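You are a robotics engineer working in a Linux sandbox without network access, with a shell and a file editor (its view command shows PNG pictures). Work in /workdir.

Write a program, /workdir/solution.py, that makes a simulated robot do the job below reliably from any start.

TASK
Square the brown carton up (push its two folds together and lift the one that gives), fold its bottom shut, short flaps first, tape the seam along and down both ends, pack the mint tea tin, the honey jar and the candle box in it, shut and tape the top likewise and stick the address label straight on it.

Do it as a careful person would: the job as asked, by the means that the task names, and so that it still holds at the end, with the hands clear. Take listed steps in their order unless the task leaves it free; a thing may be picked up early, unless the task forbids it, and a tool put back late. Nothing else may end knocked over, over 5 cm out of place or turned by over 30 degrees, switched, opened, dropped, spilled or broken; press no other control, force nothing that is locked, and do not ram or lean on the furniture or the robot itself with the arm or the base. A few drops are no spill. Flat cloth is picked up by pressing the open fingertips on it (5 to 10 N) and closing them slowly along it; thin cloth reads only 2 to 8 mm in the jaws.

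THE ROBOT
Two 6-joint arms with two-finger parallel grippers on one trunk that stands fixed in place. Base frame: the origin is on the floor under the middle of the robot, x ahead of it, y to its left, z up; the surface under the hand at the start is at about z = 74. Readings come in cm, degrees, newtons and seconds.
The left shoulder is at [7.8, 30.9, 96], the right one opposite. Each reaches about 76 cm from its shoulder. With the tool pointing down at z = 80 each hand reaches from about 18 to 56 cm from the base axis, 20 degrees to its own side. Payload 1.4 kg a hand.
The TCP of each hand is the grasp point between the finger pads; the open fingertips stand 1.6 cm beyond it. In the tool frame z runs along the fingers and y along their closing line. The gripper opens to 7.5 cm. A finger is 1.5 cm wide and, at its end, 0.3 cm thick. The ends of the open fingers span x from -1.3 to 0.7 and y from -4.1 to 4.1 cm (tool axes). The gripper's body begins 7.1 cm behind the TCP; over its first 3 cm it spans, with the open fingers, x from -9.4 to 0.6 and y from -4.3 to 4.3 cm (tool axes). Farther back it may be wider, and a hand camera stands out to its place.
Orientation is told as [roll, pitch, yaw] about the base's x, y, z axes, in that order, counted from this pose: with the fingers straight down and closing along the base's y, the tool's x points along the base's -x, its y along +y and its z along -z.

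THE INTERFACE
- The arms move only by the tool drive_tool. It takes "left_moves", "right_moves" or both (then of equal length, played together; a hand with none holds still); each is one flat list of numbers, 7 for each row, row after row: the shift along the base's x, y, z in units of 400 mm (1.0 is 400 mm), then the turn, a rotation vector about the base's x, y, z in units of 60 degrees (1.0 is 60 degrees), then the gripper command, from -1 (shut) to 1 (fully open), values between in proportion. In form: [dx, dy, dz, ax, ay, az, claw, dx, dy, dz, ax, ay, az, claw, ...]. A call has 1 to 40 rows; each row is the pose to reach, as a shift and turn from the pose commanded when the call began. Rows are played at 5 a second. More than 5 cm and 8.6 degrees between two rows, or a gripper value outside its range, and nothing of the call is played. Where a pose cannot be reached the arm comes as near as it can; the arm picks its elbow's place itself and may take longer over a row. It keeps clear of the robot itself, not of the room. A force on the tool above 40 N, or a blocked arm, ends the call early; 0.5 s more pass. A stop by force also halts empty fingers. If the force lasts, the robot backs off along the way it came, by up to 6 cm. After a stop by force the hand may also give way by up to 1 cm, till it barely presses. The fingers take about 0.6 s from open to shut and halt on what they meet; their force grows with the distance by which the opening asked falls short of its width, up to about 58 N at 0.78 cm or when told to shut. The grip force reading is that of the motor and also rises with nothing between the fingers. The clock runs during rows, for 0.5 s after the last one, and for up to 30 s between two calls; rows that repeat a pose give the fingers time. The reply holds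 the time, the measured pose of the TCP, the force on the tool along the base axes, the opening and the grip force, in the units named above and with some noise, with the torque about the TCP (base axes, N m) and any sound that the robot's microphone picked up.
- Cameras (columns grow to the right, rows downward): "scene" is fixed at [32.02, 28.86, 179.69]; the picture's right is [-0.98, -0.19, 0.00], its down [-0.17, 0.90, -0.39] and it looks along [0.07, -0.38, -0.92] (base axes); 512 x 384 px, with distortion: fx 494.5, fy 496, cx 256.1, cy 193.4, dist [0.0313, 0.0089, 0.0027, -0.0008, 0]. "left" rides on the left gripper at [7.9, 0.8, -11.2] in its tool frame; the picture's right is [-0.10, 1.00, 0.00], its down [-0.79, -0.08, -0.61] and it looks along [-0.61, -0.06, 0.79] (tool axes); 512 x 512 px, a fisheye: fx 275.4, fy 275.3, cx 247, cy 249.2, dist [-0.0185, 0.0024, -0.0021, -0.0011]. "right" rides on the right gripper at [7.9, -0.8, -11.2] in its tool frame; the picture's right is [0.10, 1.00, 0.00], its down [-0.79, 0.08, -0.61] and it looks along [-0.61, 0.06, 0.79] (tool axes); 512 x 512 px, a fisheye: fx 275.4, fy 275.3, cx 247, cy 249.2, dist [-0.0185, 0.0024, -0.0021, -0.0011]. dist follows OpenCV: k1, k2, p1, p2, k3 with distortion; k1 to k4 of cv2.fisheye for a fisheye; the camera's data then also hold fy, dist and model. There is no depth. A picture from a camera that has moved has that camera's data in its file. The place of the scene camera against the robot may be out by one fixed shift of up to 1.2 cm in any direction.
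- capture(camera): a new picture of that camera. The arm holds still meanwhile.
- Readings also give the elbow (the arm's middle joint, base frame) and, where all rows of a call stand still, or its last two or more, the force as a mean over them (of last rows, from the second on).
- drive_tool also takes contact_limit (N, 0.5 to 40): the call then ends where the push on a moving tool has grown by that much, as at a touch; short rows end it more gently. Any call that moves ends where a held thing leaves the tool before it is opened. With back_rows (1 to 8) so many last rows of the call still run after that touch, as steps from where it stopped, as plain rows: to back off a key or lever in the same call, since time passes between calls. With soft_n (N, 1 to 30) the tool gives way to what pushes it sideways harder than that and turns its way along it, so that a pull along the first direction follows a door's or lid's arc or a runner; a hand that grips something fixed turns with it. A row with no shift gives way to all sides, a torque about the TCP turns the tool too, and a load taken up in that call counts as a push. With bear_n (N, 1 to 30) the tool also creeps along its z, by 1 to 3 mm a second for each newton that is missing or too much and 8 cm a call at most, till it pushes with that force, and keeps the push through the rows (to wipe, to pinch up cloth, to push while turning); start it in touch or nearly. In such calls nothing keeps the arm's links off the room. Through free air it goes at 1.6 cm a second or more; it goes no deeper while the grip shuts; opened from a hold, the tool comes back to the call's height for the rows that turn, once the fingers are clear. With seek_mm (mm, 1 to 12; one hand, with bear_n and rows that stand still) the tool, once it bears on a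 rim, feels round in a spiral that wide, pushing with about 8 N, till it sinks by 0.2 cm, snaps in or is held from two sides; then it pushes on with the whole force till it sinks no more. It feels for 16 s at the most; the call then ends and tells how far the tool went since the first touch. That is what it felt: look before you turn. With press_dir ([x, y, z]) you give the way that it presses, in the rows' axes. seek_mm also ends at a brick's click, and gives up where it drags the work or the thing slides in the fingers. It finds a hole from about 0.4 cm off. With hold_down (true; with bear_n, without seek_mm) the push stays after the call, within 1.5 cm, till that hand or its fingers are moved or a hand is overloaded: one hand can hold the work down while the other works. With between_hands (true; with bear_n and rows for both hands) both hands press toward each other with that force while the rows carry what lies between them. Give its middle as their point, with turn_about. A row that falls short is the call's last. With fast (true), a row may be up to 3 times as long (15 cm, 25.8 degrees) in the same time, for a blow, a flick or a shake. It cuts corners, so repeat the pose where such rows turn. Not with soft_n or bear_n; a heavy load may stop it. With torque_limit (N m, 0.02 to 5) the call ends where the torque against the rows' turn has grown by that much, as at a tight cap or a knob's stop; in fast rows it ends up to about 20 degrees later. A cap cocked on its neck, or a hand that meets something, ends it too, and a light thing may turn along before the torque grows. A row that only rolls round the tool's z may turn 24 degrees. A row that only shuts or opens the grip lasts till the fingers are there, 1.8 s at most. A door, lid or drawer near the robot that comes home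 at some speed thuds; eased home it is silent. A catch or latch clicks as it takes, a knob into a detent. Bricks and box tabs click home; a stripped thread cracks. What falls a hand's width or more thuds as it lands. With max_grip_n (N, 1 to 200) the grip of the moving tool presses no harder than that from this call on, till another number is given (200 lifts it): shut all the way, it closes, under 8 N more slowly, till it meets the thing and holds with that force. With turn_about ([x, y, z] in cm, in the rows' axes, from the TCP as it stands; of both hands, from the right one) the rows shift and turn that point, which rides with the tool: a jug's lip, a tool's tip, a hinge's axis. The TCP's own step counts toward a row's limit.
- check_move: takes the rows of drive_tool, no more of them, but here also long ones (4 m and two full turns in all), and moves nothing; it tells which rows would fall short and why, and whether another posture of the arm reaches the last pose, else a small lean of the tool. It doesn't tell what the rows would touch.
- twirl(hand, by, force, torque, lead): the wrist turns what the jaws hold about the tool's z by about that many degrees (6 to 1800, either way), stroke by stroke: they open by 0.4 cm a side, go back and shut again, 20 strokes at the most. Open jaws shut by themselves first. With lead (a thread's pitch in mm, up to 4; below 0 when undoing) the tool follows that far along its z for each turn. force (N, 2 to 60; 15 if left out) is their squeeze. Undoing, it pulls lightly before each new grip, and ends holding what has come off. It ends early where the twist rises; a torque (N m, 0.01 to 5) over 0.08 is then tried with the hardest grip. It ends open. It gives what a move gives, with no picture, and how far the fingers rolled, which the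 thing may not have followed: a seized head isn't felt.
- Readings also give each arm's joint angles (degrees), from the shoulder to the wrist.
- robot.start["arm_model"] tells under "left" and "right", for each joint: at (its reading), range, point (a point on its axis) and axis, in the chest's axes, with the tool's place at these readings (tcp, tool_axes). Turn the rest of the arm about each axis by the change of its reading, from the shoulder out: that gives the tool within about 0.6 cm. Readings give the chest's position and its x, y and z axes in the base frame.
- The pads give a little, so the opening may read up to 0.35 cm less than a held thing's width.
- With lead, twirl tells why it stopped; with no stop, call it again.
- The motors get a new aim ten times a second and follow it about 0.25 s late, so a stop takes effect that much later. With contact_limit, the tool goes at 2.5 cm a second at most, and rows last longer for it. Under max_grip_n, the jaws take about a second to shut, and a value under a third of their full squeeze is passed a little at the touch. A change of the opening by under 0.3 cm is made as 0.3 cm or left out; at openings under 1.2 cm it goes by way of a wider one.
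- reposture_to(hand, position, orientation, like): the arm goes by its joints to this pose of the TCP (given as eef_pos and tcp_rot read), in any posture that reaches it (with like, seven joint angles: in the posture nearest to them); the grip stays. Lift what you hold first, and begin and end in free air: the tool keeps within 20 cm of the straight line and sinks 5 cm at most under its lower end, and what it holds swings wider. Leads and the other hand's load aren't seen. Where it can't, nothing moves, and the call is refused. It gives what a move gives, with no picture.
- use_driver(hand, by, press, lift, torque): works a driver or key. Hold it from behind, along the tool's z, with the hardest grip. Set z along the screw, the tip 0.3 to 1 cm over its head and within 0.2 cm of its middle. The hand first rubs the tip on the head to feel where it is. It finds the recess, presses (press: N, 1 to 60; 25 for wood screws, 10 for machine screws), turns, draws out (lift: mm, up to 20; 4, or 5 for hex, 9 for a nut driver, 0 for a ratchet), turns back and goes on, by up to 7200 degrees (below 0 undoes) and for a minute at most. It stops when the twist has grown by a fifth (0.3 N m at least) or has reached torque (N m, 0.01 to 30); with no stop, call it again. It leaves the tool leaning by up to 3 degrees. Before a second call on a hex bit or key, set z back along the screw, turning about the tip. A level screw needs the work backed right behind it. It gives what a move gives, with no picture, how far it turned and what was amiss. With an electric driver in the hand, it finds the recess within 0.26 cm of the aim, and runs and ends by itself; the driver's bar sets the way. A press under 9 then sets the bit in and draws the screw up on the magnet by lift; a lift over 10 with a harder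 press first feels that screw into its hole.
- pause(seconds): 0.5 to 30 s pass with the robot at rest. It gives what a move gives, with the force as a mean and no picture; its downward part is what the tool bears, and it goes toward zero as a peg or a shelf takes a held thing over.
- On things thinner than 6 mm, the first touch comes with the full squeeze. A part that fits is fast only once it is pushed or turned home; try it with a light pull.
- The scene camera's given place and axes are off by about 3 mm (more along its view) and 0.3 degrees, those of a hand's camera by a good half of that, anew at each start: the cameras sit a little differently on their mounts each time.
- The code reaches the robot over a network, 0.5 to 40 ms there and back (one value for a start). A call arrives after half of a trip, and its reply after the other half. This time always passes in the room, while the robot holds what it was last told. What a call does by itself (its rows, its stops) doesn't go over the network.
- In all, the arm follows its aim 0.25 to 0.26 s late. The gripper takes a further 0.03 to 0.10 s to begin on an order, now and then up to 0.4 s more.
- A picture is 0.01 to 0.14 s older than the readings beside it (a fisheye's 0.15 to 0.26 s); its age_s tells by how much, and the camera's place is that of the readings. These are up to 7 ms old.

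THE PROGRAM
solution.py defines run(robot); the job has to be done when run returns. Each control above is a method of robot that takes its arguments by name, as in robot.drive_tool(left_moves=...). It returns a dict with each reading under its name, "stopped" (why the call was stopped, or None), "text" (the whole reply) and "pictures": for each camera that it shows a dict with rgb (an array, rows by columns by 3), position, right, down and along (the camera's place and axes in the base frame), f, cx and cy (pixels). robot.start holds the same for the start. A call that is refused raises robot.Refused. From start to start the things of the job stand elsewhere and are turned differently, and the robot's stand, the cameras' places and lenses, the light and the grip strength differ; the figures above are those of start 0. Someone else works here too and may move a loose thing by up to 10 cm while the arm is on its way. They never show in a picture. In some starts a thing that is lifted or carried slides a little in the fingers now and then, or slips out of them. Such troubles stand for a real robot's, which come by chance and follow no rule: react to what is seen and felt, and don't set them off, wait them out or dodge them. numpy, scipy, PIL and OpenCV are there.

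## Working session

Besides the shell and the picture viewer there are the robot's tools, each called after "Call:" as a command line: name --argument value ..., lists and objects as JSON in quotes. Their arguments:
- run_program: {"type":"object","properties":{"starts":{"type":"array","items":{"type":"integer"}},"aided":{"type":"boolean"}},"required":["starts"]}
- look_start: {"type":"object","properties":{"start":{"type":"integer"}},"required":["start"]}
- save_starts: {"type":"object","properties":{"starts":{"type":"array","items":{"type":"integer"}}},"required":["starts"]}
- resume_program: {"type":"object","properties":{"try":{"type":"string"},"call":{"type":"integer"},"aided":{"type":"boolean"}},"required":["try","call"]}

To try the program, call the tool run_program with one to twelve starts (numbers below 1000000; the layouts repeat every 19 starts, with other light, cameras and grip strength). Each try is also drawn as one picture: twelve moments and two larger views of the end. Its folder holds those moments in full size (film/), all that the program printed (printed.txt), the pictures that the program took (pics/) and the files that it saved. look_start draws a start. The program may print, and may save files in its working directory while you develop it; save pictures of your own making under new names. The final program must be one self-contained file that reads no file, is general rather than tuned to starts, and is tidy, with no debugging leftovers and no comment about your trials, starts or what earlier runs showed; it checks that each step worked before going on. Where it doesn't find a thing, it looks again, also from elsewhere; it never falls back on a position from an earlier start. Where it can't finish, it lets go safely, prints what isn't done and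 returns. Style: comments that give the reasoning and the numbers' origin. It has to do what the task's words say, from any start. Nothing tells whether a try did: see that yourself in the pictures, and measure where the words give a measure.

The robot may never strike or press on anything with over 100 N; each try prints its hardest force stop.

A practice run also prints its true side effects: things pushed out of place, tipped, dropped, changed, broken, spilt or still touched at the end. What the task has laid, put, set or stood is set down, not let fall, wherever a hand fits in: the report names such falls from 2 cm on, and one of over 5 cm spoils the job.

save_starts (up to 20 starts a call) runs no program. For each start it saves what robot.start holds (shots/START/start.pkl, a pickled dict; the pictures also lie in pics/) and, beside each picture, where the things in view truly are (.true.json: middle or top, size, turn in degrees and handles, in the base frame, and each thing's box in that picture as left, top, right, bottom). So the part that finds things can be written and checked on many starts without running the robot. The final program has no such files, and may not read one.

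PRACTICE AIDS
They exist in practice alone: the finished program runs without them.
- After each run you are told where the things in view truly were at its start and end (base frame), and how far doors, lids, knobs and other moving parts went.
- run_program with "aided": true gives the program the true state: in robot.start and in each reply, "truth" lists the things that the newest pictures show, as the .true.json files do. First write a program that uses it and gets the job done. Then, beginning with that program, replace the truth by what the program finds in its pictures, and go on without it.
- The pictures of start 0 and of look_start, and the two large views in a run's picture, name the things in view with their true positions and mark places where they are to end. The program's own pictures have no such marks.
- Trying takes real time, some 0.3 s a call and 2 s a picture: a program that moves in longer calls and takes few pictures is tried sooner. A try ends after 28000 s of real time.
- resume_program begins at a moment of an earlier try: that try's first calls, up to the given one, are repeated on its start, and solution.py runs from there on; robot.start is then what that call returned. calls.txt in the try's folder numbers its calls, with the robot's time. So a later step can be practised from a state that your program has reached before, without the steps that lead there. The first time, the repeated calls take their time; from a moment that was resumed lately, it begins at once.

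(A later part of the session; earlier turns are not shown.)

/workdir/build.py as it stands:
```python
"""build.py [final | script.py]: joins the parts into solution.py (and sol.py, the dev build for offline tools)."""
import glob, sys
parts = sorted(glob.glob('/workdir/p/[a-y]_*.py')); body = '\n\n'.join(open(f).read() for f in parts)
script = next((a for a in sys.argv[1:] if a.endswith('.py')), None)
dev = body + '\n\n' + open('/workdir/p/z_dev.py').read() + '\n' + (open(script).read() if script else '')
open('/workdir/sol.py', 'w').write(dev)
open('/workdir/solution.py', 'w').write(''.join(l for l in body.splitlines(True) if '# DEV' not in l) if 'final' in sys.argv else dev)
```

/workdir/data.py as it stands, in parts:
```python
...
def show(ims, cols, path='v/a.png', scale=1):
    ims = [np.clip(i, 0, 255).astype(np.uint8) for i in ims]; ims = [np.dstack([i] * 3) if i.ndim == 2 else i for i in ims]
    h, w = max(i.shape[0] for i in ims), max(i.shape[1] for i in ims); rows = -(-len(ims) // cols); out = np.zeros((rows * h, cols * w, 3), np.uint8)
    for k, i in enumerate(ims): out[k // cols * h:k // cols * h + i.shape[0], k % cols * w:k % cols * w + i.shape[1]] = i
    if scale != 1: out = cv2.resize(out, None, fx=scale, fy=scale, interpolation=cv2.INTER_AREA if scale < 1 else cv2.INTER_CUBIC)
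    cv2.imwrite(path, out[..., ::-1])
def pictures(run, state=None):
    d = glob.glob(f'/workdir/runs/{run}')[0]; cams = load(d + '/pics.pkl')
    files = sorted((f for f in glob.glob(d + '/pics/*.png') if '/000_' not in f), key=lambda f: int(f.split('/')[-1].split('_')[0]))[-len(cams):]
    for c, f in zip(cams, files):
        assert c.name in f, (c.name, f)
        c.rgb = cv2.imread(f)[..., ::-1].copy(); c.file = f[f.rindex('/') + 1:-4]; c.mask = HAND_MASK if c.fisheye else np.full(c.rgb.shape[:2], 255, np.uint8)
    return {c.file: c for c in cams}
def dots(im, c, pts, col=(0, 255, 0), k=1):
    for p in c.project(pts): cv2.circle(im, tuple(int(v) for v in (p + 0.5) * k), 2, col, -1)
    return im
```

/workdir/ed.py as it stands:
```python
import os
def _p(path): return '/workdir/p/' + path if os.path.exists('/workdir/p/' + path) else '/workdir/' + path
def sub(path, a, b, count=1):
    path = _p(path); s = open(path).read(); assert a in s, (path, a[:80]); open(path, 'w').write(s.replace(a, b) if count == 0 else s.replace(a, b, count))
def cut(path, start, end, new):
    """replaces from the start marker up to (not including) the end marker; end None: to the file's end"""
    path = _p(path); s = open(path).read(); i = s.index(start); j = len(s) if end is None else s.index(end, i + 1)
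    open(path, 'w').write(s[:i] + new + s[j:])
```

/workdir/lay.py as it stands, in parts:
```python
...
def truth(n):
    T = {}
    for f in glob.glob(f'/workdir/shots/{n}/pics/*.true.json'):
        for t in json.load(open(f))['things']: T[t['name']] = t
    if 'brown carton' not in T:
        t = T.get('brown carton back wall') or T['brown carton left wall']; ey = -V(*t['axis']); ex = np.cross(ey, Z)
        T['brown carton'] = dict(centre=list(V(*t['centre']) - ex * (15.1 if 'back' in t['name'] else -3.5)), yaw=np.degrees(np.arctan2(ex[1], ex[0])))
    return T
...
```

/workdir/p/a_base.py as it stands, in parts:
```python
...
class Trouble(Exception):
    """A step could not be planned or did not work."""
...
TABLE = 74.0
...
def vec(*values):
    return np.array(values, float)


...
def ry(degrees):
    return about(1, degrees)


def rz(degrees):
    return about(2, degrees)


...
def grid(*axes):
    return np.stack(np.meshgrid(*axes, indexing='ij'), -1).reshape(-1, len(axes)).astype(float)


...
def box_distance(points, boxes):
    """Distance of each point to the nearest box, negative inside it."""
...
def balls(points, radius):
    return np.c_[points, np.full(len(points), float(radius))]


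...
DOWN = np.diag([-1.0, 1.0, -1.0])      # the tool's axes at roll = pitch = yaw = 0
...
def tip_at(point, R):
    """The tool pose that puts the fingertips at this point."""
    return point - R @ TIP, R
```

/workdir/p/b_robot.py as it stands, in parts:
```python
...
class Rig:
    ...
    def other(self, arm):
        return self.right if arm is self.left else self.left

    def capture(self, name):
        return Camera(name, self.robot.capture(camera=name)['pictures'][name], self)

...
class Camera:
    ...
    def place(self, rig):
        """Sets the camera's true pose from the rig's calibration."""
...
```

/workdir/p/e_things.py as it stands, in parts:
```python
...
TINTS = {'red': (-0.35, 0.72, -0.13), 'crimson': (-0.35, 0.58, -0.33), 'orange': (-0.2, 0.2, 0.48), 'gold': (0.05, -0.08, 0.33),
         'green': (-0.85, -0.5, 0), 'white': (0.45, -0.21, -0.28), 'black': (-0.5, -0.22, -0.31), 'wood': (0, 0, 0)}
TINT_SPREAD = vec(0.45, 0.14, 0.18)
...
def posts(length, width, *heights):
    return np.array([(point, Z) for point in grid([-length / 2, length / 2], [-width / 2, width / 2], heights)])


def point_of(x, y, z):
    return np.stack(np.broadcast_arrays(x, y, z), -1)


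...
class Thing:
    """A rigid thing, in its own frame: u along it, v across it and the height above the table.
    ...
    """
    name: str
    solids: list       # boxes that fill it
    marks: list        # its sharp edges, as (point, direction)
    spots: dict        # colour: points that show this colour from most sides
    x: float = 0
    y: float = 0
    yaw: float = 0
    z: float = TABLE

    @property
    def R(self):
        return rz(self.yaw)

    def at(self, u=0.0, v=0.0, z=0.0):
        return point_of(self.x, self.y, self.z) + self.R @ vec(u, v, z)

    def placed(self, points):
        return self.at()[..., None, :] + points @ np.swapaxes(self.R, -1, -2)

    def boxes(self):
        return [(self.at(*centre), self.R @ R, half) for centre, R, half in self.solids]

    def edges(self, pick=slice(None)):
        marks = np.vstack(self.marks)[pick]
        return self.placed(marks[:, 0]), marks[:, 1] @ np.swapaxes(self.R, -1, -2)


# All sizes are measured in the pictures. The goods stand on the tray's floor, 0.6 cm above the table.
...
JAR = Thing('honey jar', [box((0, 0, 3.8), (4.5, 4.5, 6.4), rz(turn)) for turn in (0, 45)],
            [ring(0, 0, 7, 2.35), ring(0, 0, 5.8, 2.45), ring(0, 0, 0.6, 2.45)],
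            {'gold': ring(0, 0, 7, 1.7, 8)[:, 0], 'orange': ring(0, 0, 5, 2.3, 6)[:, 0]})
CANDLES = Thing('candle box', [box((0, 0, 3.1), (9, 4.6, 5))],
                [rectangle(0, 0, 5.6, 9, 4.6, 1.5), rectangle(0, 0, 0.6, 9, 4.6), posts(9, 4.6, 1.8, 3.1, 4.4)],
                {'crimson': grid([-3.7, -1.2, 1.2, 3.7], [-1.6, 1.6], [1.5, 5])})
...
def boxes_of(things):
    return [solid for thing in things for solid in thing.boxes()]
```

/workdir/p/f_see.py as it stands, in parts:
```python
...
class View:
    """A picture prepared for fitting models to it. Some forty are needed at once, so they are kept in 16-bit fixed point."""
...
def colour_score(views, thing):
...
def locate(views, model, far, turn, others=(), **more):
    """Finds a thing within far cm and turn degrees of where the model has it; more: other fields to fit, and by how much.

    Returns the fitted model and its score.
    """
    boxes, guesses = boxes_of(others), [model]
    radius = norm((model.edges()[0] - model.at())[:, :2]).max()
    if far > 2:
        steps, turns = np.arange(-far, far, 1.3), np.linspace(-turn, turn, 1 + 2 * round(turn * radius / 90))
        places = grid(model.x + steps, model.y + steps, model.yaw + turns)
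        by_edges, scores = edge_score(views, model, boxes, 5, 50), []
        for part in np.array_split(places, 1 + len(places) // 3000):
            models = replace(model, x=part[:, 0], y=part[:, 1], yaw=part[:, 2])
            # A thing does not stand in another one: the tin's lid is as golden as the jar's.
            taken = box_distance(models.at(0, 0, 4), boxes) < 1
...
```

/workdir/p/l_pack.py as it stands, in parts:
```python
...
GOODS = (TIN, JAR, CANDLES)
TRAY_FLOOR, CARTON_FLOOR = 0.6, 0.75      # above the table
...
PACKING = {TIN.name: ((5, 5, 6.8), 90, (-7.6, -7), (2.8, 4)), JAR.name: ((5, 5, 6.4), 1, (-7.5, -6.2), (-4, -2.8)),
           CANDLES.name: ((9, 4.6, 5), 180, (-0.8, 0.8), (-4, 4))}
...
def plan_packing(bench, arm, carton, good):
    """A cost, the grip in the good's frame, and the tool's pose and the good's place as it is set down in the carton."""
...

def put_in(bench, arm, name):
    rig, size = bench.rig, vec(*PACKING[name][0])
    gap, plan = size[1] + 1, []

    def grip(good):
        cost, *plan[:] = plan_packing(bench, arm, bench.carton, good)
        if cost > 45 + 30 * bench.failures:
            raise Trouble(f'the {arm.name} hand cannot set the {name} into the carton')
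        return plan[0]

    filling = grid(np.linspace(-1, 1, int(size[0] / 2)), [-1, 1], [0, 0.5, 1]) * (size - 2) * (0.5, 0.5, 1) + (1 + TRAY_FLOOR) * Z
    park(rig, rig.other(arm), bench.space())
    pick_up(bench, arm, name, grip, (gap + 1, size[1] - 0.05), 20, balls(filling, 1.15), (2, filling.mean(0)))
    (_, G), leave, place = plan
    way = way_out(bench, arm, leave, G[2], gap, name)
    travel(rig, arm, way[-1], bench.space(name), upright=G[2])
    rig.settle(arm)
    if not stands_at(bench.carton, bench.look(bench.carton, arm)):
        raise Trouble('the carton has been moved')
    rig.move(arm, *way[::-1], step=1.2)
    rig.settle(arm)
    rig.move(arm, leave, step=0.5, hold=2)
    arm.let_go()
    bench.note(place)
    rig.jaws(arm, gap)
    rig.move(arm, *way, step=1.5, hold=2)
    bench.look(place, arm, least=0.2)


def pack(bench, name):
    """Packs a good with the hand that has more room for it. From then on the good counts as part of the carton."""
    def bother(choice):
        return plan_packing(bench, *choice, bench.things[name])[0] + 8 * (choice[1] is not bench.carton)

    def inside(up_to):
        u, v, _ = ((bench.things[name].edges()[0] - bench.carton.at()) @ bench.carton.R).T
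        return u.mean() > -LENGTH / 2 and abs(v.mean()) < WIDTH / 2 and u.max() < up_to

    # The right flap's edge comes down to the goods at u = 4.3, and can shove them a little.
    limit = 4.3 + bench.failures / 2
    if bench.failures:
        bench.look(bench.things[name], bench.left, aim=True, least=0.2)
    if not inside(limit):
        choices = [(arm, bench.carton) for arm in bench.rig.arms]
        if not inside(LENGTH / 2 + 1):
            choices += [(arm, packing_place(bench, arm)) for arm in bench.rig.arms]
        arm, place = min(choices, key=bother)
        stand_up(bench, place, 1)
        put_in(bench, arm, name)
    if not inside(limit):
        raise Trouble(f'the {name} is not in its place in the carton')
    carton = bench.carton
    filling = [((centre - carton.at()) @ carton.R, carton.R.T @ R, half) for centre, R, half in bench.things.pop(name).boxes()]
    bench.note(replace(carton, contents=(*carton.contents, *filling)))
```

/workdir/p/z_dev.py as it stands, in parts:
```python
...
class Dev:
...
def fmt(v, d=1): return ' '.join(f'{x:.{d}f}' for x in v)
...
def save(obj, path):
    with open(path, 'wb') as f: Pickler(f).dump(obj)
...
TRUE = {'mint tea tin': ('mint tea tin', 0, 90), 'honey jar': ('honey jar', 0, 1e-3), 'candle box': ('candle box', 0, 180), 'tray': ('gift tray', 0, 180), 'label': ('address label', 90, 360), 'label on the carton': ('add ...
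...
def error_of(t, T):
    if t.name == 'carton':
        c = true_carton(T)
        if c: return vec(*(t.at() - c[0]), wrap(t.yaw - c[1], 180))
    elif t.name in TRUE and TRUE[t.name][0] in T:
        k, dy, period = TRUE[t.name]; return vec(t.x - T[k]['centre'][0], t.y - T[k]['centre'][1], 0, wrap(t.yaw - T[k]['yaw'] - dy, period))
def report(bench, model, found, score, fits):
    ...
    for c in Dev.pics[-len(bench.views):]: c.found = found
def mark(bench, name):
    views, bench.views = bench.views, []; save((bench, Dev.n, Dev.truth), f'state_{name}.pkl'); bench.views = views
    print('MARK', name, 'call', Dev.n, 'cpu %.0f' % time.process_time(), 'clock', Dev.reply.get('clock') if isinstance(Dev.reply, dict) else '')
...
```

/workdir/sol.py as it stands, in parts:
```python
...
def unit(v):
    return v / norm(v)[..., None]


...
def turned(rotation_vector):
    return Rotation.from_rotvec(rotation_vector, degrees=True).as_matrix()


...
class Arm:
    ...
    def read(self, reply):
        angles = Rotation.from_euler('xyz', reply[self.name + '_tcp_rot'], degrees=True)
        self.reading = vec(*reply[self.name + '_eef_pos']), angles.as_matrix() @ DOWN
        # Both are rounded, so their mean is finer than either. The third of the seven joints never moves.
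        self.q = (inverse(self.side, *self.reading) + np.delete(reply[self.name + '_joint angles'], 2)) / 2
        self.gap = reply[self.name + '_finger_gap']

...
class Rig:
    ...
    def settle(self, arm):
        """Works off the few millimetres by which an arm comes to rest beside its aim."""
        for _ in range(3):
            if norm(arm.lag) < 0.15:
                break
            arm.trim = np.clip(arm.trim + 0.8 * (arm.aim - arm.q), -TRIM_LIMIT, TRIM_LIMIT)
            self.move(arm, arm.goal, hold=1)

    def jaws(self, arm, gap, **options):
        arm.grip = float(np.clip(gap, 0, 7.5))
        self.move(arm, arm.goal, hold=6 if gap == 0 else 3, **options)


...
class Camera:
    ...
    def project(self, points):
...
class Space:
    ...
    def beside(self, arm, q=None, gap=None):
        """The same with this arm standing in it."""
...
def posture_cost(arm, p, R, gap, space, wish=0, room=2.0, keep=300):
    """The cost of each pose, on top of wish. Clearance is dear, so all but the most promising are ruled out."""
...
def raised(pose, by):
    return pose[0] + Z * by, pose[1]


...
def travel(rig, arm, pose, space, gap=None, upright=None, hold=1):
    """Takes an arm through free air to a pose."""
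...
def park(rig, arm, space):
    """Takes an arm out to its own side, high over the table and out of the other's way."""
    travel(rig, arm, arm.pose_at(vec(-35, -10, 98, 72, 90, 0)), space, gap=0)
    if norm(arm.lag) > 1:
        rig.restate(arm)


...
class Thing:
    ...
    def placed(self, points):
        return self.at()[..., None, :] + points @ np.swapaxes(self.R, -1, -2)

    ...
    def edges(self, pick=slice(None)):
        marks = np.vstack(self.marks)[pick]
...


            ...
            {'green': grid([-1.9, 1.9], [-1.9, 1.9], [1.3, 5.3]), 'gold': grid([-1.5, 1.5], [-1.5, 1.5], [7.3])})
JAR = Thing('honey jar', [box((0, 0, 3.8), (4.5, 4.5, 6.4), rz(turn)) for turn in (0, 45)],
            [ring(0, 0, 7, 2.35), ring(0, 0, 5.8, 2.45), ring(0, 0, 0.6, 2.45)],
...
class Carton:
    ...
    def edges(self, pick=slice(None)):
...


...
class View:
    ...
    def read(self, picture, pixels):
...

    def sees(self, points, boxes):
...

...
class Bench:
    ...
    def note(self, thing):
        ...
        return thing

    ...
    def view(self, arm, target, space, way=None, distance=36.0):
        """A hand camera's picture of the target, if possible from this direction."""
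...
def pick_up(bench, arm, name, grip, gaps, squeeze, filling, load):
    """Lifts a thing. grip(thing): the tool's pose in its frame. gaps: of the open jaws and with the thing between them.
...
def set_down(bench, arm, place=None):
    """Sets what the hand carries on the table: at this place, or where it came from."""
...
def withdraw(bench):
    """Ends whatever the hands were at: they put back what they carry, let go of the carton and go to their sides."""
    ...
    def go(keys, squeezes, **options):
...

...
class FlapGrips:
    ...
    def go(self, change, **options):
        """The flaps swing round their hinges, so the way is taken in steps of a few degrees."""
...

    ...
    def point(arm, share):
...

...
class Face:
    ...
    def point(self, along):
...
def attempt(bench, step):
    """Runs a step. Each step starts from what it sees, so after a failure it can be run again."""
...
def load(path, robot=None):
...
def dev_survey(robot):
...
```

```bash
cd /workdir && for r in 131 138 141; do for d in runs/${r}_start*; do grep -a -B1 -E "^MARK (tin|jar|candles)" $d/out.txt | grep -a LOOK | sed -E 's/.*LOOK (m|h|c)[a-z ]+ .* moved (\S+ \S+ \S+) score (\S+) .*err (\S+ ?\S*).*/\1 \2 s\3 e \4/' | tr '\n' '|'; echo; done; done; cat p/a_base.py | sed -n 1,125p
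```

```text
m -0.1 0.1 3.5 s0.61 e ?|h -0.5 -0.6 -10.4 s0.71 e ?|c -0.8 0.8 1.1 s0.61 e ?|
m -0.6 0.3 0.2 s0.78 e ?|h -0.5 -0.2 7.5 s0.67 e ?|c -0.1 -0.5 1.5 s0.70 e ?|
m -0.4 -0.4 0.5 s0.55 e ?|h 0.4 -0.0 -3.2 s0.88 e ?|c -0.3 0.1 0.4 s0.67 e ?|
m 0.0 -1.0 0.8 s0.62 e ?|h 2.0 1.8 -4.5 s0.70 e ?|c 1.0 0.9 -1.2 s0.79 e ?|
m -0.0 -0.8 -2.0 s0.61 e ?|h 0.1 0.1 -4.7 s0.82 e ?|c -0.0 0.5 4.7 s0.63 e ?|
m -0.8 0.4 1.1 s0.60 e ?|h 0.4 0.1 -8.2 s0.82 e ?|c -0.1 0.6 0.3 s0.75 e ?|
m 0.2 -0.8 1.1 s0.73 e ?|h 0.5 0.1 -9.1 s0.71 e ?|c -0.1 0.4 1.1 s0.60 e ?|
m -0.7 0.0 -1.7 s0.55 e ?|h -0.1 -0.2 -11.2 s0.82 e ?|c 0.1 0.0 -0.8 s0.74 e ?|
m 0.2 -0.7 0.2 s0.60 e 0.1 -0.0|h 0.5 0.2 -6.8 s0.81 e 0.2 0.1|c -1.2 -0.4 1.0 s0.57 e -0.2 -0.2|
m 0.2 -0.8 1.8 s0.63 e 0.3 0.1|h -0.0 -0.6 10.3 s0.71 e 0.3 0.3|c -1.7 -0.2 -0.1 s0.68 e -0.0 0.1|
m 0.4 -1.2 0.9 s0.70 e 0.2 -0.2|h -0.2 0.5 51.3 s0.83 e 0.1 0.0|c -0.1 0.5 -0.4 s0.81 e -0.1 -0.2|
m 0.3 -0.0 1.4 s0.62 e 0.2 0.2|h 0.0 -0.2 8.1 s0.81 e 0.2 0.1|c -0.1 0.4 -5.2 s0.65 e 0.2 0.1|
m -0.4 -0.5 -0.6 s0.63 e 0.3 0.0|h -0.1 -0.0 8.8 s0.79 e 0.2 0.2|c 0.4 0.3 4.5 s0.65 e -0.0 0.1|
m -0.3 0.1 0.6 s0.67 e 0.3 0.0|h 0.4 0.2 5.0 s0.71 e 0.4 0.1|c 0.6 -0.2 1.4 s0.50 e 0.1 0.2|
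m -0.7 0.3 1.4 s0.82 e 0.3 -0.0|h -0.2 -0.1 10.2 s0.64 e 0.1 0.4|c 0.2 0.1 -1.1 s0.51 e -0.1 0.3|

m -0.1 -0.5 0.5 s0.71 e 0.4 -0.3|h 0.0 -0.2 5.9 s0.70 e 0.0 0.4|c -0.0 -0.1 2.0 s0.54 e -0.1 0.1|
m -0.3 -0.1 1.1 s0.74 e -0.0 0.0|
m -0.7 -0.2 2.2 s0.59 e 0.2 -0.0|h 0.1 -0.5 6.1 s0.74 e 0.1 0.3|c 0.3 0.6 2.1 s0.75 e 0.2 0.0|
m -1.1 0.7 4.5 s0.57 e -0.0 -0.1|h -0.1 -0.1 7.1 s0.75 e -0.1 0.1|c -0.0 -0.4 2.6 s0.62 e -0.1 0.0|
m -0.7 0.3 1.2 s0.78 e -0.2 -0.0|h 0.7 0.3 2.2 s0.69 e 0.1 -0.4|c -0.2 0.2 3.0 s0.62 e -0.3 -0.4|
m 0.1 -0.1 -3.2 s0.73 e 0.2 -0.1|h -0.6 -0.2 -8.8 s0.86 e -0.0 0.0|c 0.2 0.1 -1.2 s0.72 e 0.1 0.0|
m 0.4 -0.8 -0.3 s0.57 e 0.3 -0.1|h 0.3 0.1 2.6 s0.75 e 0.2 -0.1|c 0.2 -0.4 1.5 s0.74 e -0.1 0.0|
m -0.1 -0.2 1.1 s0.68 e -0.0 -0.1|h 0.1 0.3 8.5 s0.77 e -0.1 -0.0|c 0.5 -0.5 3.6 s0.71 e -0.2 -0.2|
"""Makes up a flat carton, packs three goods in it, tapes it shut and labels it.

The arms' readings are off by up to some centimetres, so the program first calibrates both arms from their cameras.
After that every step goes the same way: look, plan the hands' postures against a box model of the room, move,
and look again to see whether it worked. Lengths are in cm, angles in degrees, forces in N.
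"""
import math
from contextlib import suppress
from dataclasses import dataclass, replace

import cv2
import numpy as np
from scipy.spatial.transform import Rotation, Slerp


class Trouble(Exception):
    """A step could not be planned or did not work."""


class Stopped(Trouble):
    """The robot ended a move early."""


class Lost(Stopped):
    """The robot says that what it held has left the fingers."""


class Unreachable(Stopped):
    """The robot says that a move would fall short, so it has not been begun."""


# ---------------------------------------------------------------- geometry

X, Y, Z = np.eye(3)
TABLE = 74.0
RANDOM = np.random.default_rng(0)      # shared by all searches, so that a second attempt finds other postures


def vec(*values):
    return np.array(values, float)


def norm(v):
    return np.linalg.norm(v, axis=-1)


def unit(v):
    return v / norm(v)[..., None]


def dot(a, b):
    return (a * b).sum(-1)


def sin(degrees):
    return np.sin(np.radians(degrees))


def cos(degrees):
    return np.cos(np.radians(degrees))


def wrap(angle, period=360):
    return (angle + period / 2) % period - period / 2


def about(axis, degrees):
    """Rotation matrices about the x, y or z axis (0, 1, 2), one for each angle given."""
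    R = np.zeros(np.shape(degrees) + (3, 3))
    i, j = (axis + 1) % 3, (axis + 2) % 3
    R[..., axis, axis] = 1
    R[..., i, i] = R[..., j, j] = cos(degrees)
    R[..., j, i] = sin(degrees)
    R[..., i, j] = -R[..., j, i]
    return R


def rx(degrees):
    return about(0, degrees)


def ry(degrees):
    return about(1, degrees)


def rz(degrees):
    return about(2, degrees)


def turned(rotation_vector):
    return Rotation.from_rotvec(rotation_vector, degrees=True).as_matrix()


def rotvec(R):
    return Rotation.from_matrix(R).as_rotvec(degrees=True)


def apply(R, v):
    return (R @ v[..., None])[..., 0]


def frame(z, x):
    """The rotation with this z axis whose x axis is nearest to x."""
    z = unit(z)
    x = unit(x - z * (x @ z))
    return np.column_stack([x, np.cross(z, x), z])


def grid(*axes):
    return np.stack(np.meshgrid(*axes, indexing='ij'), -1).reshape(-1, len(axes)).astype(float)


def steps_between(a, b, step, turn):
    return max(1, math.ceil(max(norm(b[0] - a[0]) / step, norm(rotvec(b[1] @ a[1].T)) / turn)))


def between(a, b, count):
    """Evenly spaced poses (position, rotation) after a, up to b."""
    w = rotvec(b[1] @ a[1].T)
    return [(a[0] + (b[0] - a[0]) * t, turned(w * t) @ a[1]) for t in np.arange(1, count + 1) / count]


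def box(centre, size, R=np.eye(3)):
    return vec(*centre), R, vec(*size) / 2
```

```bash
cd /workdir && cat > /tmp/e.py <<'EOF'
from ed import *
sub('e_things.py', '''    z: float = TABLE

    @property
    def R(self):
        return rz(self.yaw)

    def at(self, u=0.0, v=0.0, z=0.0):
        return point_of(self.x, self.y, self.z) + self.R @ vec(u, v, z)
''', '''    z: float = TABLE
    tip: float = 0     # by how much it has toppled over, about v

    @property
    def R(self):
        return rz(self.yaw) @ ry(self.tip)

    @property
    def middle(self):
        return self.solids[0][0]

    def at(self, u=0.0, v=0.0, z=0.0):
        return point_of(self.x, self.y, self.z) + self.R @ vec(u, v, z)

    def toppled(self, tip, floor):
        """The thing as it rests at this angle on a floor that high above the table, with its middle over the same point."""
        R = rz(self.yaw) @ ry(tip)
        x, y, z = vec(*self.at(*self.middle)[:2], TABLE + floor + abs(R[2]) @ self.solids[0][2]) - R @ self.middle
        return replace(self, x=x, y=y, z=z, tip=tip)
''')
sub('f_see.py', '''    boxes, guesses = boxes_of(others), [model]
''', '''    if model.name == JAR.name and model.tip != 90:
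        turn = 0      # it looks the same from all sides
    boxes, guesses = boxes_of(others), [model]
''')
cut('l_pack.py', 'def put_in(bench, arm, name):', '    (_, G), leave, place = plan', '''def take_good(bench, arm, name, grip):
    size = vec(*PACKING[name][0])
    filling = grid(np.linspace(-1, 1, int(size[0] / 2)), [-1, 1], [0, 0.5, 1]) * (size - 2) * (0.5, 0.5, 1) + (1 + TRAY_FLOOR) * Z
    park(bench.rig, bench.rig.other(arm), bench.space())
    pick_up(bench, arm, name, grip, (size[1] + 2, size[1] - 0.05), 20, balls(filling, 1.15), (2, filling.mean(0)))


def find_again(bench, name):
    """Looks for a good that may have slipped out of the fingers, and may then lie any way round."""
    good, others = bench.things[name], bench.others(name)
    for way, far in ((Z + 0.5 * Y, 15), (Z - 0.5 * X, 25), (Z + 0.5 * X, 35)):
        cameras = [bench.view(arm, good.at(), bench.space(), way * (1, arm.side, 1)) for arm in bench.rig.arms]
        views = [View(camera, bench.rig) for camera in cameras + [bench.rig.capture('scene')]]
        fits = [locate(views, good.toppled(tip, TRAY_FLOOR / 2), far, 180, others, z=0.6) for tip in (0, 90, 180)]
        scores = [score + colour_score(views, replace(found, x=vec(found.x)))[0] for found, score in fits]
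        report_fits(bench, fits, scores)  # DEV
        if max(scores) > 0.7:
            found = fits[np.argmax(scores)][0]
            on_table = box_distance(vec(*found.at(*found.middle)[:2], TABLE), boxes_of(others)) > 1
            return bench.note(found.toppled(found.tip, 0 if on_table else TRAY_FLOOR))
    raise Trouble(f'the {name} is not to be seen')


def plan_righting(bench, arm, good):
    """A cost, the grip for a toppled good, and the good at its home on the tray, if possible turned back by a quarter.

    For that the hand has to lean one way as it grips, and the other way as it lets go.
    """
    space, gap = bench.space(good.name), PACKING[good.name][0][1] + 2
    grips = np.array([ry(lean - good.tip) @ rz(flip) @ DOWN for lean in range(-40, 71, 5) for flip in (0, 180)])
    places = [replace(bench.homes[good.name], yaw=yaw).toppled(tip, TRAY_FLOOR)
              for tip in (good.tip - 90, good.tip) for yaw in range(0, 360, 10)]

    def costs(place):
        pose = tip_at(place.at(*good.middle), place.R @ grips)
        return sum(posture_cost(arm, *raised(pose, by), gap, space, room=1.2) for by in (0, 3.5, 7.5))

    righted, only_moved = np.split(np.array([costs(place) for place in places]), 2)
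    total = costs(good) + np.vstack([righted, only_moved + 15 + (only_moved + righted.min(0)).min(1, keepdims=True)])
    i, j = np.unravel_index(total.argmin(), total.shape)
    print('  right', good.name, arm.name, 'tip', good.tip, '>', places[i].tip, 'yaw %.0f >' % good.yaw, places[i].yaw, 'lean', j // 2 * 5 - 40, j % 2, 'cost %.0f' % total[i, j])  # DEV
    return total[i, j], tip_at(good.middle, grips[j]), places[i]


def turn_back(bench, name):
    arm, plan = min(bench.rig.arms, key=lambda arm: plan_righting(bench, arm, bench.things[name])[0]), []

    def grip(good):
        cost, *plan[:] = plan_righting(bench, arm, good)
        if cost > 45 + 30 * bench.failures:
            raise Trouble(f'no hand can get at the {name} where it has fallen')
        return plan[0]

    take_good(bench, arm, name, grip)
    set_down(bench, arm, plan[1])


def put_in(bench, arm, name):
    rig, gap, plan = bench.rig, PACKING[name][0][1] + 1, []

    def grip(good):
        cost, *plan[:] = plan_packing(bench, arm, bench.carton, good)
        if cost > 45 + 30 * bench.failures:
            raise Trouble(f'the {arm.name} hand cannot set the {name} into the carton')
        return plan[0]

    take_good(bench, arm, name, grip)
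''')
cut('l_pack.py', "    # The right flap's edge comes down", '    if not inside(limit):\n        choices', '''    # The right flap's edge comes down at u = 4.3, and can shove the candle box a little. The others have to leave room for that.
    limit = (4.3 if name == CANDLES.name else -1.3) + bench.failures / 2
    if bench.failures:
        find_again(bench, name)
    # What has toppled in its place and cannot be got out again is left so.
    for _ in range(4):
        if bench.things[name].tip and (bench.failures < 3 or not inside(limit)):
            turn_back(bench, name)
''')
sub('z_dev.py', 'def mark(bench, name):', '''def report_fits(bench, fits, scores):
    t = Dev.truth.get(fits[0][0].name)
    print('  FITS', fits[0][0].name, *[f'| tip {f.tip} {fmt(f.at(*f.middle))} y{f.yaw:.0f} e{s:.2f} c{c - s:.2f}' for (f, s), c in zip(fits, scores)], '' if t is None else f"| TRUE {fmt(t['centre'])} y{t['yaw']:.0f} t{t['tilt']}", f'<{Dev.n}>')
    views, bench.views = bench.views, []; save((bench, fits[0][0].name, t), f'fits_{Dev.n}.pkl'); bench.views = views
def mark(bench, name):''')
sub('z_dev.py', "return vec(t.x - T[k]['centre'][0], t.y - T[k]['centre'][1], 0,", "x, y, _ = t.at(*t.middle) if t.tip else t.at(); return vec(x - T[k]['centre'][0], y - T[k]['centre'][1], 0,")
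EOF
PYTHONPATH=. python3 /tmp/e.py; sed -n 125,175p p/a_base.py; grep -n "def tip_at" -A4 p/*.py; grep -n "def let_go" -A6 p/b_robot.py; grep -n "def jaws" -A12 p/b_robot.py
```

```text
def bar(a, b, width, across):
    return box((a + b) / 2, (width, width, norm(b - a) + width * 0.9), frame(b - a, across))


def box_distance(points, boxes):
    """Distance of each point to the nearest box, negative inside it."""
    points = points.astype(np.float32)
    least = np.full(points.shape[:-1], 99, np.float32)
    for centre, R, half in boxes:
        out = np.abs(points @ R.astype(np.float32) - (centre @ R).astype(np.float32)) - half.astype(np.float32)
        most = np.maximum(np.maximum(out[..., 0], out[..., 1]), out[..., 2])
        out = np.maximum(out, 0)
        least = np.minimum(least, np.where(most > 0, np.sqrt(np.einsum('...i,...i', out, out)), most))
    return least


def balls(points, radius):
    return np.c_[points, np.full(len(points), float(radius))]


def search(cost, low, high, tries=3000, rounds=5):
    """Least cost within bounds, by random tries that narrow round the best few. cost takes rows of parameters."""
    low, high = vec(*low), vec(*high)
    x = RANDOM.uniform(low, high, (tries, len(low)))
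    f = cost(x)
    for i in range(rounds):
        best = np.argsort(f)[:max(2, 24 >> i)]
        spread = np.minimum(high - low, 90) * 0.12 * 0.65 ** i
        new = np.clip(x[RANDOM.choice(best, 240)] + RANDOM.normal(0, spread, (240, len(low))), low, high)
        x, f = np.vstack([x[best], new]), np.r_[f[best], cost(new)]
    return x[f.argmin()], f.min()


# ---------------------------------------------------------------- kinematics

# Link lengths and joint ranges as robot.start["arm_model"] has them, for the six joints that move.
# side is +1 for the left arm and -1 for the right one, which is its mirror image.
UPPER_ARM, FOREARM, WRIST_LINK, ELBOW_BEND = 26.4, 25.22, 7.41, 13.76
WRIST = vec(-4.395, 0, -16.6)          # where the last two axes cross, in the tool frame
Q_MIN, Q_MAX = vec(-148, -88, 2, -88, 2, -118), vec(173, 118, 175, 88, 178, 118)
DOWN = np.diag([-1.0, 1.0, -1.0])      # the tool's axes at roll = pitch = yaw = 0
TIP = vec(-0.3, 0, 1.6)                # the middle of the fingers' ends, in the tool frame


def shoulder(side):
    return vec(6, 30 * side, 96)


def chain(side, q):
p/a_base.py:224:def tip_at(point, R):
p/a_base.py-225-    """The tool pose that puts the fingertips at this point."""
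p/a_base.py-226-    return point - R @ TIP, R
31:    def let_go(self):
32-        self.cargo = None                 # what it carries, as it last stood, and the tool's pose in that thing's frame
33-        self.held = np.zeros((0, 4))      # balls (x, y, z, radius) that fill what it carries, in the tool frame
34-        self.load = (0, np.zeros(3))      # that thing's weight and centre of mass
35-
36-    def read(self, reply):
37-        angles = Rotation.from_euler('xyz', reply[self.name + '_tcp_rot'], degrees=True)
235:    def jaws(self, arm, gap, **options):
236-        arm.grip = float(np.clip(gap, 0, 7.5))
237-        self.move(arm, arm.goal, hold=6 if gap == 0 else 3, **options)
238-
239-
240-# ---------------------------------------------------------------- cameras
241-
242-# What the shut gripper covers of its own camera's picture, and the fisheye's image circle.
243-GRIPPER_OUTLINE = np.array([(245, 200), (272, 243), (316, 298), (330, 335), (388, 338), (388, 422), (338, 457), (338, 512),
244-                            (156, 512), (156, 457), (104, 422), (104, 338), (162, 335), (176, 295), (218, 243)])
245-HAND_MASK = cv2.fillPoly(cv2.circle(np.zeros((512, 512), np.uint8), (247, 249), 292, 255, -1), [GRIPPER_OUTLINE], 0)
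246-
247-
```

```bash
cd /workdir && cat > /tmp/e.py <<'EOF'
from ed import *
sub('l_pack.py', '''    good, others = bench.things[name], bench.others(name)
''', '''    good, others = bench.things[name], bench.others(name)
    tips = (0, 90) if name == CANDLES.name else (0, 90, 180)      # that box is the same either way up
''')
sub('l_pack.py', 'z=0.6) for tip in (0, 90, 180)]', 'z=0.6) for tip in tips]')
EOF
PYTHONPATH=. python3 /tmp/e.py
cat > x2.py <<'EOF'
def drop(bench, name, rng):
    arm, rig = bench.left, bench.rig; size = PACKING[name][0]
    def grip(good):
        G = np.array([rz(t) @ DOWN for t in range(0, 360, max(PACKING[name][1], 10))]); pose = tip_at(good.at(0, 0, size[2] - 1.4), good.R @ G)
        k = posture_cost(arm, *pose, 7, bench.space(name)).argmin(); return tip_at(vec(0, 0, size[2] - 1.4), G[k])
    take_good(bench, arm, name, grip); p, R = arm.goal
    for _ in range(200):
        pose = p + vec(rng.uniform(0, 6), rng.uniform(-4, 4), rng.uniform(4, 10)), turned(unit(vec(*rng.normal(0, 1, 2), 0)) * rng.uniform(35, 100)) @ R
        if posture_cost(arm, pose[0][None], pose[1][None], 7.5, bench.space().beside(bench.right))[0] < 3: break
    print(); travel(rig, arm, pose, bench.space()); rig.jaws(arm, 7.5); rig.jaws(arm, 7.5); withdraw(bench)
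def recover(bench, name):
    find_again(bench, name)
    for _ in range(4):
        if bench.things[name].tip: turn_back(bench, name)
def dev_main(robot):
    bench = dev_survey(robot); mark(bench, 'survey'); rng = np.random.default_rng(int(robot.start['pictures']['scene']['rgb'].sum()))
    for good in rng.permutation(GOODS):
        try:
            drop(bench, good.name, rng); attempt(bench, lambda bench: recover(bench, good.name))
        except Trouble as t: print('NOT DONE', good.name, t); withdraw(bench)
        t = Dev.truth[good.name]; print('RESULT', good.name, fmt(t['centre']), t['tilt']); mark(bench, good.name.split()[-1])
EOF
python3 build.py x2.py && cat > q25.py <<'EOF'
from data import *
import time
bench = load('runs/141_start3041/state_tin.pkl')[0]; cams = list(pictures('141_start3041').values())
own = [c for c in cams if 1000 <= c.n <= 1010]; print([(c.n, c.name) for c in own])
name = 'honey jar'; good = replace(bench.things[name], x=37.8, y=9.2); others = bench.others(name)
views = [View(c, bench.rig) for c in own if c.n in (1001, 1008, 1009)]
ims = [v.camera.rgb.copy() for v in views]
for tip, col in zip((0, 90, 180), ((255, 0, 0), (0, 255, 0), (0, 0, 255))):
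    t = time.time(); f, s = locate(views, good.toppled(tip, 0.3), 15, 180, others, z=0.6)
    print(tip, f.at(*f.middle), f.yaw, s, colour_score(views, replace(f, x=vec(f.x))), time.time() - t, own[-1].truth[name])
    if tip == 90:
        found = f
        for im, v in zip(ims, views): dots(im, v.camera, f.edges()[0], col)
show(ims, 3)
for arm in bench.rig.arms: t = time.time(); plan_righting(bench, arm, found.toppled(90, .6)); print(time.time() - t)
for yaw in range(0, 360, 30): plan_righting(bench, bench.left, replace(bench.homes[name], yaw=yaw).toppled(90, .6))
plan_righting(bench, bench.left, replace(bench.homes[name], yaw=yaw).toppled(180, .6))
EOF
python3 q25.py
```

```text
[(1001, 'left'), (1004, 'right'), (1005, 'scene'), (1008, 'left'), (1009, 'scene')]
0 [35.6 -6.  78.3] 0.0 0.34901254020149874 [0.2] 0.08183670043945312 {'name': 'honey jar', 'centre': [32.0, 15.9, 77.1], 'size': [5.0, 5.0, 6.4], 'yaw': -167.0, 'tilt': 90, 'foot_top_z': [74.3, 79.9]}
90 [37.   7.5 76.6] 183.59887270697004 0.3069294547161735 [0.] 0.13209271430969238 {'name': 'honey jar', 'centre': [32.0, 15.9, 77.1], 'size': [5.0, 5.0, 6.4], 'yaw': -167.0, 'tilt': 90, 'foot_top_z': [74.3, 79.9]}
180 [31.5 14.1 76.6] 0.0 0.3192456586102269 [0.1] 0.06778955459594727 {'name': 'honey jar', 'centre': [32.0, 15.9, 77.1], 'size': [5.0, 5.0, 6.4], 'yaw': -167.0, 'tilt': 90, 'foot_top_z': [74.3, 79.9]}
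  right honey jar left tip 90 > 90 yaw 184 > 90 lean 25 1 cost 55
1.251331090927124
  right honey jar right tip 90 > 0 yaw 184 > 150 lean 60 1 cost 173
1.272068977355957
  right honey jar left tip 90 > 90 yaw 0 > 70 lean 0 0 cost 36
  right honey jar left tip 90 > 0 yaw 30 > 260 lean 30 0 cost 7
  right honey jar left tip 90 > 0 yaw 60 > 260 lean 35 0 cost 0
  right honey jar left tip 90 > 0 yaw 90 > 260 lean 35 0 cost 0
  right honey jar left tip 90 > 0 yaw 120 > 240 lean 45 1 cost 6
  right honey jar left tip 90 > 90 yaw 150 > 100 lean 10 1 cost 33
  right honey jar left tip 90 > 90 yaw 180 > 100 lean 0 1 cost 44
  right honey jar left tip 90 > 90 yaw 210 > 100 lean 5 1 cost 29
  right honey jar left tip 90 > 90 yaw 240 > 100 lean 10 1 cost 18
  right honey jar left tip 90 > 90 yaw 270 > 70 lean -10 0 cost 19
  right honey jar left tip 90 > 90 yaw 300 > 70 lean -10 0 cost 18
  right honey jar left tip 90 > 90 yaw 330 > 70 lean -10 0 cost 33
  right honey jar left tip 180 > 180 yaw 330 > 70 lean -5 0 cost 24
```

View /workdir/v/a.png

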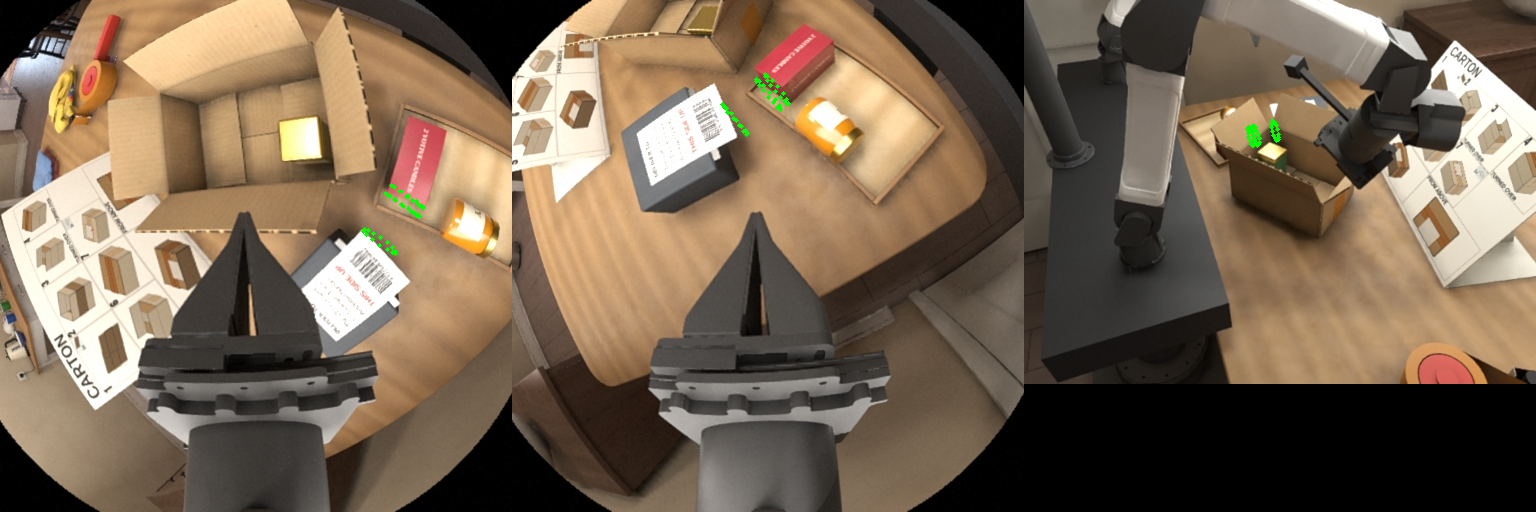

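```bash
cd /workdir && cat > q25.py <<'EOF'
from data import *
np.set_printoptions(precision=2)
bench = load('runs/141_start3041/state_tin.pkl')[0]; cams = list(pictures('141_start3041').values())
own = [c for c in cams if 1005 <= c.n and c.name == 'left']
name = 'honey jar'; good = replace(bench.things[name], x=31.8, y=15.7, yaw=103).toppled(90, 0.85); others = bench.others(name)
views = [View(c, bench.rig) for c in own]; views = [v for v in views if v.sees(good.at(0, 0, 4)[None], [])[0] > 0.9][:12]
ims = []
for v in views:
    im = cv2.resize(v.camera.rgb, None, fx=2, fy=2, interpolation=cv2.INTER_CUBIC); dots(im, v.camera, good.edges()[0], k=2); x, y = np.int32(v.camera.project(good.at(0, 0, 4)) * 2).clip(128, 895)
    ims.append(im[y - 128:y + 128, x - 128:x + 128])
show(ims, 6)
for z in np.arange(0.6, 7.2, 0.4):
    T = np.array([v.read(v.tint, v.camera.project(good.placed(vec((-2, 1, z), (-2, -1, z))))[None])[0] for v in views]).reshape(-1, 3); print('%.1f' % z, np.median(T, 0), T.std(0))
EOF
python3 q25.py
```

```text
0.6 [-0.01  0.1   0.24] [0.22 0.07 0.16]
1.0 [-0.02  0.18  0.61] [0.23 0.06 0.18]
1.4 [0.16 0.07 0.31] [0.19 0.11 0.31]
1.8 [ 0.43 -0.14 -0.08] [0.21 0.12 0.26]
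2.2 [ 0.5  -0.16 -0.15] [0.23 0.13 0.27]
2.6 [ 0.51 -0.15 -0.15] [0.23 0.13 0.28]
3.0 [ 0.51 -0.16 -0.15] [0.24 0.13 0.28]
3.4 [ 0.51 -0.16 -0.16] [0.24 0.13 0.27]
3.8 [ 0.5  -0.16 -0.16] [0.21 0.12 0.22]
4.2 [ 0.48 -0.16 -0.14] [0.16 0.09 0.17]
4.6 [ 0.39 -0.03  0.02] [0.32 0.13 0.29]
5.0 [0.06 0.12 0.59] [0.37 0.16 0.47]
5.4 [-0.11  0.2   0.92] [0.39 0.16 0.52]
5.8 [-0.18  0.18  0.81] [0.38 0.15 0.43]
6.2 [-0.04  0.01  0.38] [0.51 0.12 0.24]
6.6 [ 0.   -0.01  0.24] [0.54 0.11 0.21]
7.0 [-0.27  0.    0.25] [0.28 0.07 0.14]
```

View /workdir/v/a.png

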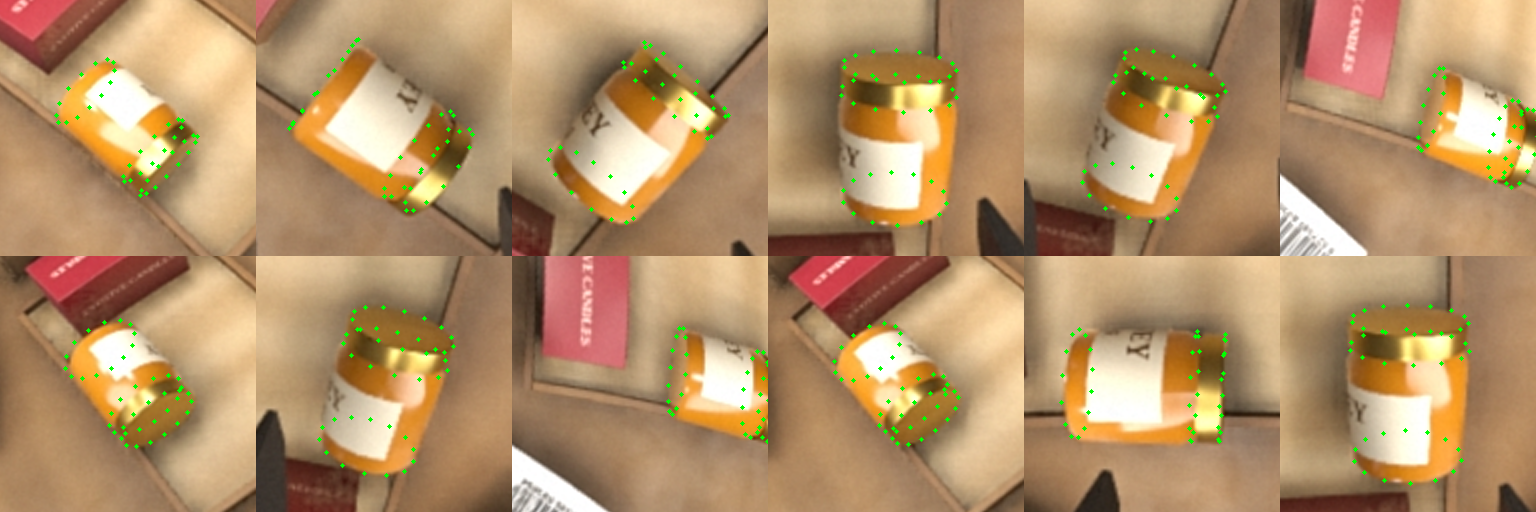

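```bash
cd /workdir && cat > /tmp/e.py <<'EOF'
from ed import *
cut('e_things.py', '    def toppled(self, tip, floor):', '    def placed(self', '')
sub('e_things.py', "    tip: float = 0     # by how much it has toppled over, about v\n", "    tip: float = 0     # 90 if it has toppled over toward u\n")
sub('e_things.py', """'black': (-0.5, -0.22, -0.31), 'wood': (0, 0, 0)}""", """'black': (-0.5, -0.22, -0.31), 'honey': (-0.1, 0.2, 0.9)}""")
sub('e_things.py', """CANDLES = Thing(""", """# A jar that has toppled shows its sides as lines, and the honey at both ends of its paper band.
HONEY = grid([-1.8], [-1.5, 0, 1.5], [1, 5.3])
LYING_JAR = replace(JAR, marks=[*JAR.marks, posts(0, 4.9, 1.7, 2.8, 3.9, 5)],
                    spots={'gold': grid([-1.8], [-1.5, 0, 1.5], [6.5]), 'orange': HONEY, 'honey': HONEY})
CANDLES = Thing(""")
sub('f_see.py', 'model.tip != 90:', 'not model.tip:')
sub('l_pack.py', '''    tips = (0, 90) if name == CANDLES.name else (0, 90, 180)      # that box is the same either way up
''', '')
sub('l_pack.py', 'good.toppled(tip, TRAY_FLOOR / 2), far, 180, others, z=0.6) for tip in tips]', 'resting(good, tip, TRAY_FLOOR / 2), far, 180, others, z=0.6) for tip in (0, 90)]')
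sub('l_pack.py', 'found.toppled(found.tip, 0 if', 'resting(found, found.tip, 0 if')
sub('l_pack.py', '''    places = [replace(bench.homes[good.name], yaw=yaw).toppled(tip, TRAY_FLOOR)
              for tip in (good.tip - 90, good.tip) for yaw in range(0, 360, 10)]
''', '''    places = [resting(replace(bench.homes[good.name], yaw=yaw), tip, TRAY_FLOOR) for tip in (0, 90) for yaw in range(0, 360, 10)]
''')
sub('l_pack.py', 'def find_again(bench, name):', '''def resting(good, tip, floor):
    """The good as it stands (tip 0) or lies (90) on a floor that high above the table, with its middle over the same point."""
    R, model = rz(good.yaw) @ ry(tip), good if good.name != JAR.name else LYING_JAR if tip else JAR
    x, y, z = vec(*good.at(*good.middle)[:2], TABLE + floor + abs(R[2]) @ PACKING[good.name][0] / 2) - R @ good.middle
    return replace(model, x=x, y=y, z=z, yaw=good.yaw, tip=tip)


def find_again(bench, name):''')
sub('l_pack.py', 'for _ in range(4):\n        if bench.things[name].tip', 'for _ in range(3):\n        if bench.things[name].tip')
EOF
PYTHONPATH=. python3 /tmp/e.py; grep -n "'wood'" p/*.py
python3 build.py x2.py && cat > q25.py <<'EOF'
from data import *
import time
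bench = load('runs/141_start3041/state_tin.pkl')[0]; cams = list(pictures('141_start3041').values())
own = [c for c in cams if 1000 <= c.n]
name = 'honey jar'; good = replace(bench.things[name], x=37.8, y=9.2); others = bench.others(name)
for ns in [(1001, 1008, 1009)] + [(c.n, c.n + 1) for c in own if c.name == 'left']:
  views = [View(c, bench.rig) for c in own if c.n in ns]; print(ns, end=' ')
  for tip in (0, 90):
    t = time.time(); f, s = locate(views, resting(good, tip, 0.6), 15, 180, others)
    print('|', tip, f.at(*f.middle), '%.0f %.2f %.2f' % (f.yaw, s, colour_score(views, replace(f, x=vec(f.x)))[0]), end=' ')
  print()
EOF
python3 q25.py
```

```text
(1001, 1008, 1009) | 0 [35.7 -5.7 77.8] 0 0.39 0.14 | 90 [31.8 15.8 77.1] 104 0.45 0.14 
(1001, 1002) | 0 [32.2 13.9 77.8] 0 0.40 0.12 | 90 [31.9 15.9 77.1] 104 0.45 0.11 
(1008, 1009) | 0 [35.7 -5.7 77.8] 0 0.51 0.16 | 90 [31.7 15.8 77.1] 105 0.49 0.11 
(1014, 1015) | 0 [31.1 13.9 77.8] 0 0.39 0.03 | 90 [31.2 15.7 77.1] 104 0.47 0.16 
(1018, 1019) | 0 [30.1 16.1 77.8] 0 0.47 0.04 | 90 [31.3 16.9 77.1] 29 0.42 0.05 
(1022, 1023) | 0 [30.2 17.9 77.8] 0 0.40 0.04 | 90 [30.4 16.5 77.1] -158 0.47 0.09 
(1026, 1027) | 0 [30.4 18.5 77.8] 0 0.30 0.11 | 90 [31.2 17.7 77.1] 128 0.33 0.07 
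(1050, 1051) | 0 [31.6 13.2 77.8] 0 0.45 0.06 | 90 [31.3 14.1 77.1] -173 0.43 0.10 
(1057, 1058) | 0 [31.  19.7 77.8] 0 0.29 0.09 | 90 [31.8 15.9 77.1] 105 0.46 0.10 
(1063, 1064) | 0 [30.3 19.2 77.8] 0 0.35 0.13 | 90 [25.6 20.9 77.1] -73 0.38 0.02 
(1083, 1084) | 0 [31.6 13.2 77.8] 0 0.48 0.06 | 90 [31.7 15.8 77.1] 107 0.38 0.08 
(1090, 1091) | 0 [25.2 16.9 77.8] 0 0.34 0.05 | 90 [31.8 15.8 77.1] 106 0.45 0.10 
(1096, 1097) | 0 [33.5  0.9 77.8] 0 0.28 0.06 | 90 [30.1 16.7 77.1] 120 0.39 0.03 
(1100, 1101) | 0 [30.2 17.8 77.8] 0 0.38 0.04 | 90 [30.4 16.5 77.1] -165 0.44 0.11 
(1104, 1105) | 0 [29.1 -1.5 77.8] 0 0.25 0.12 | 90 [31.1 16.4 77.1] 85 0.40 0.03 
(1108, 1109) | 0 [30.9 13.7 77.8] 0 0.38 0.06 | 90 [31.  15.4 77.1] 111 0.45 0.16 
```

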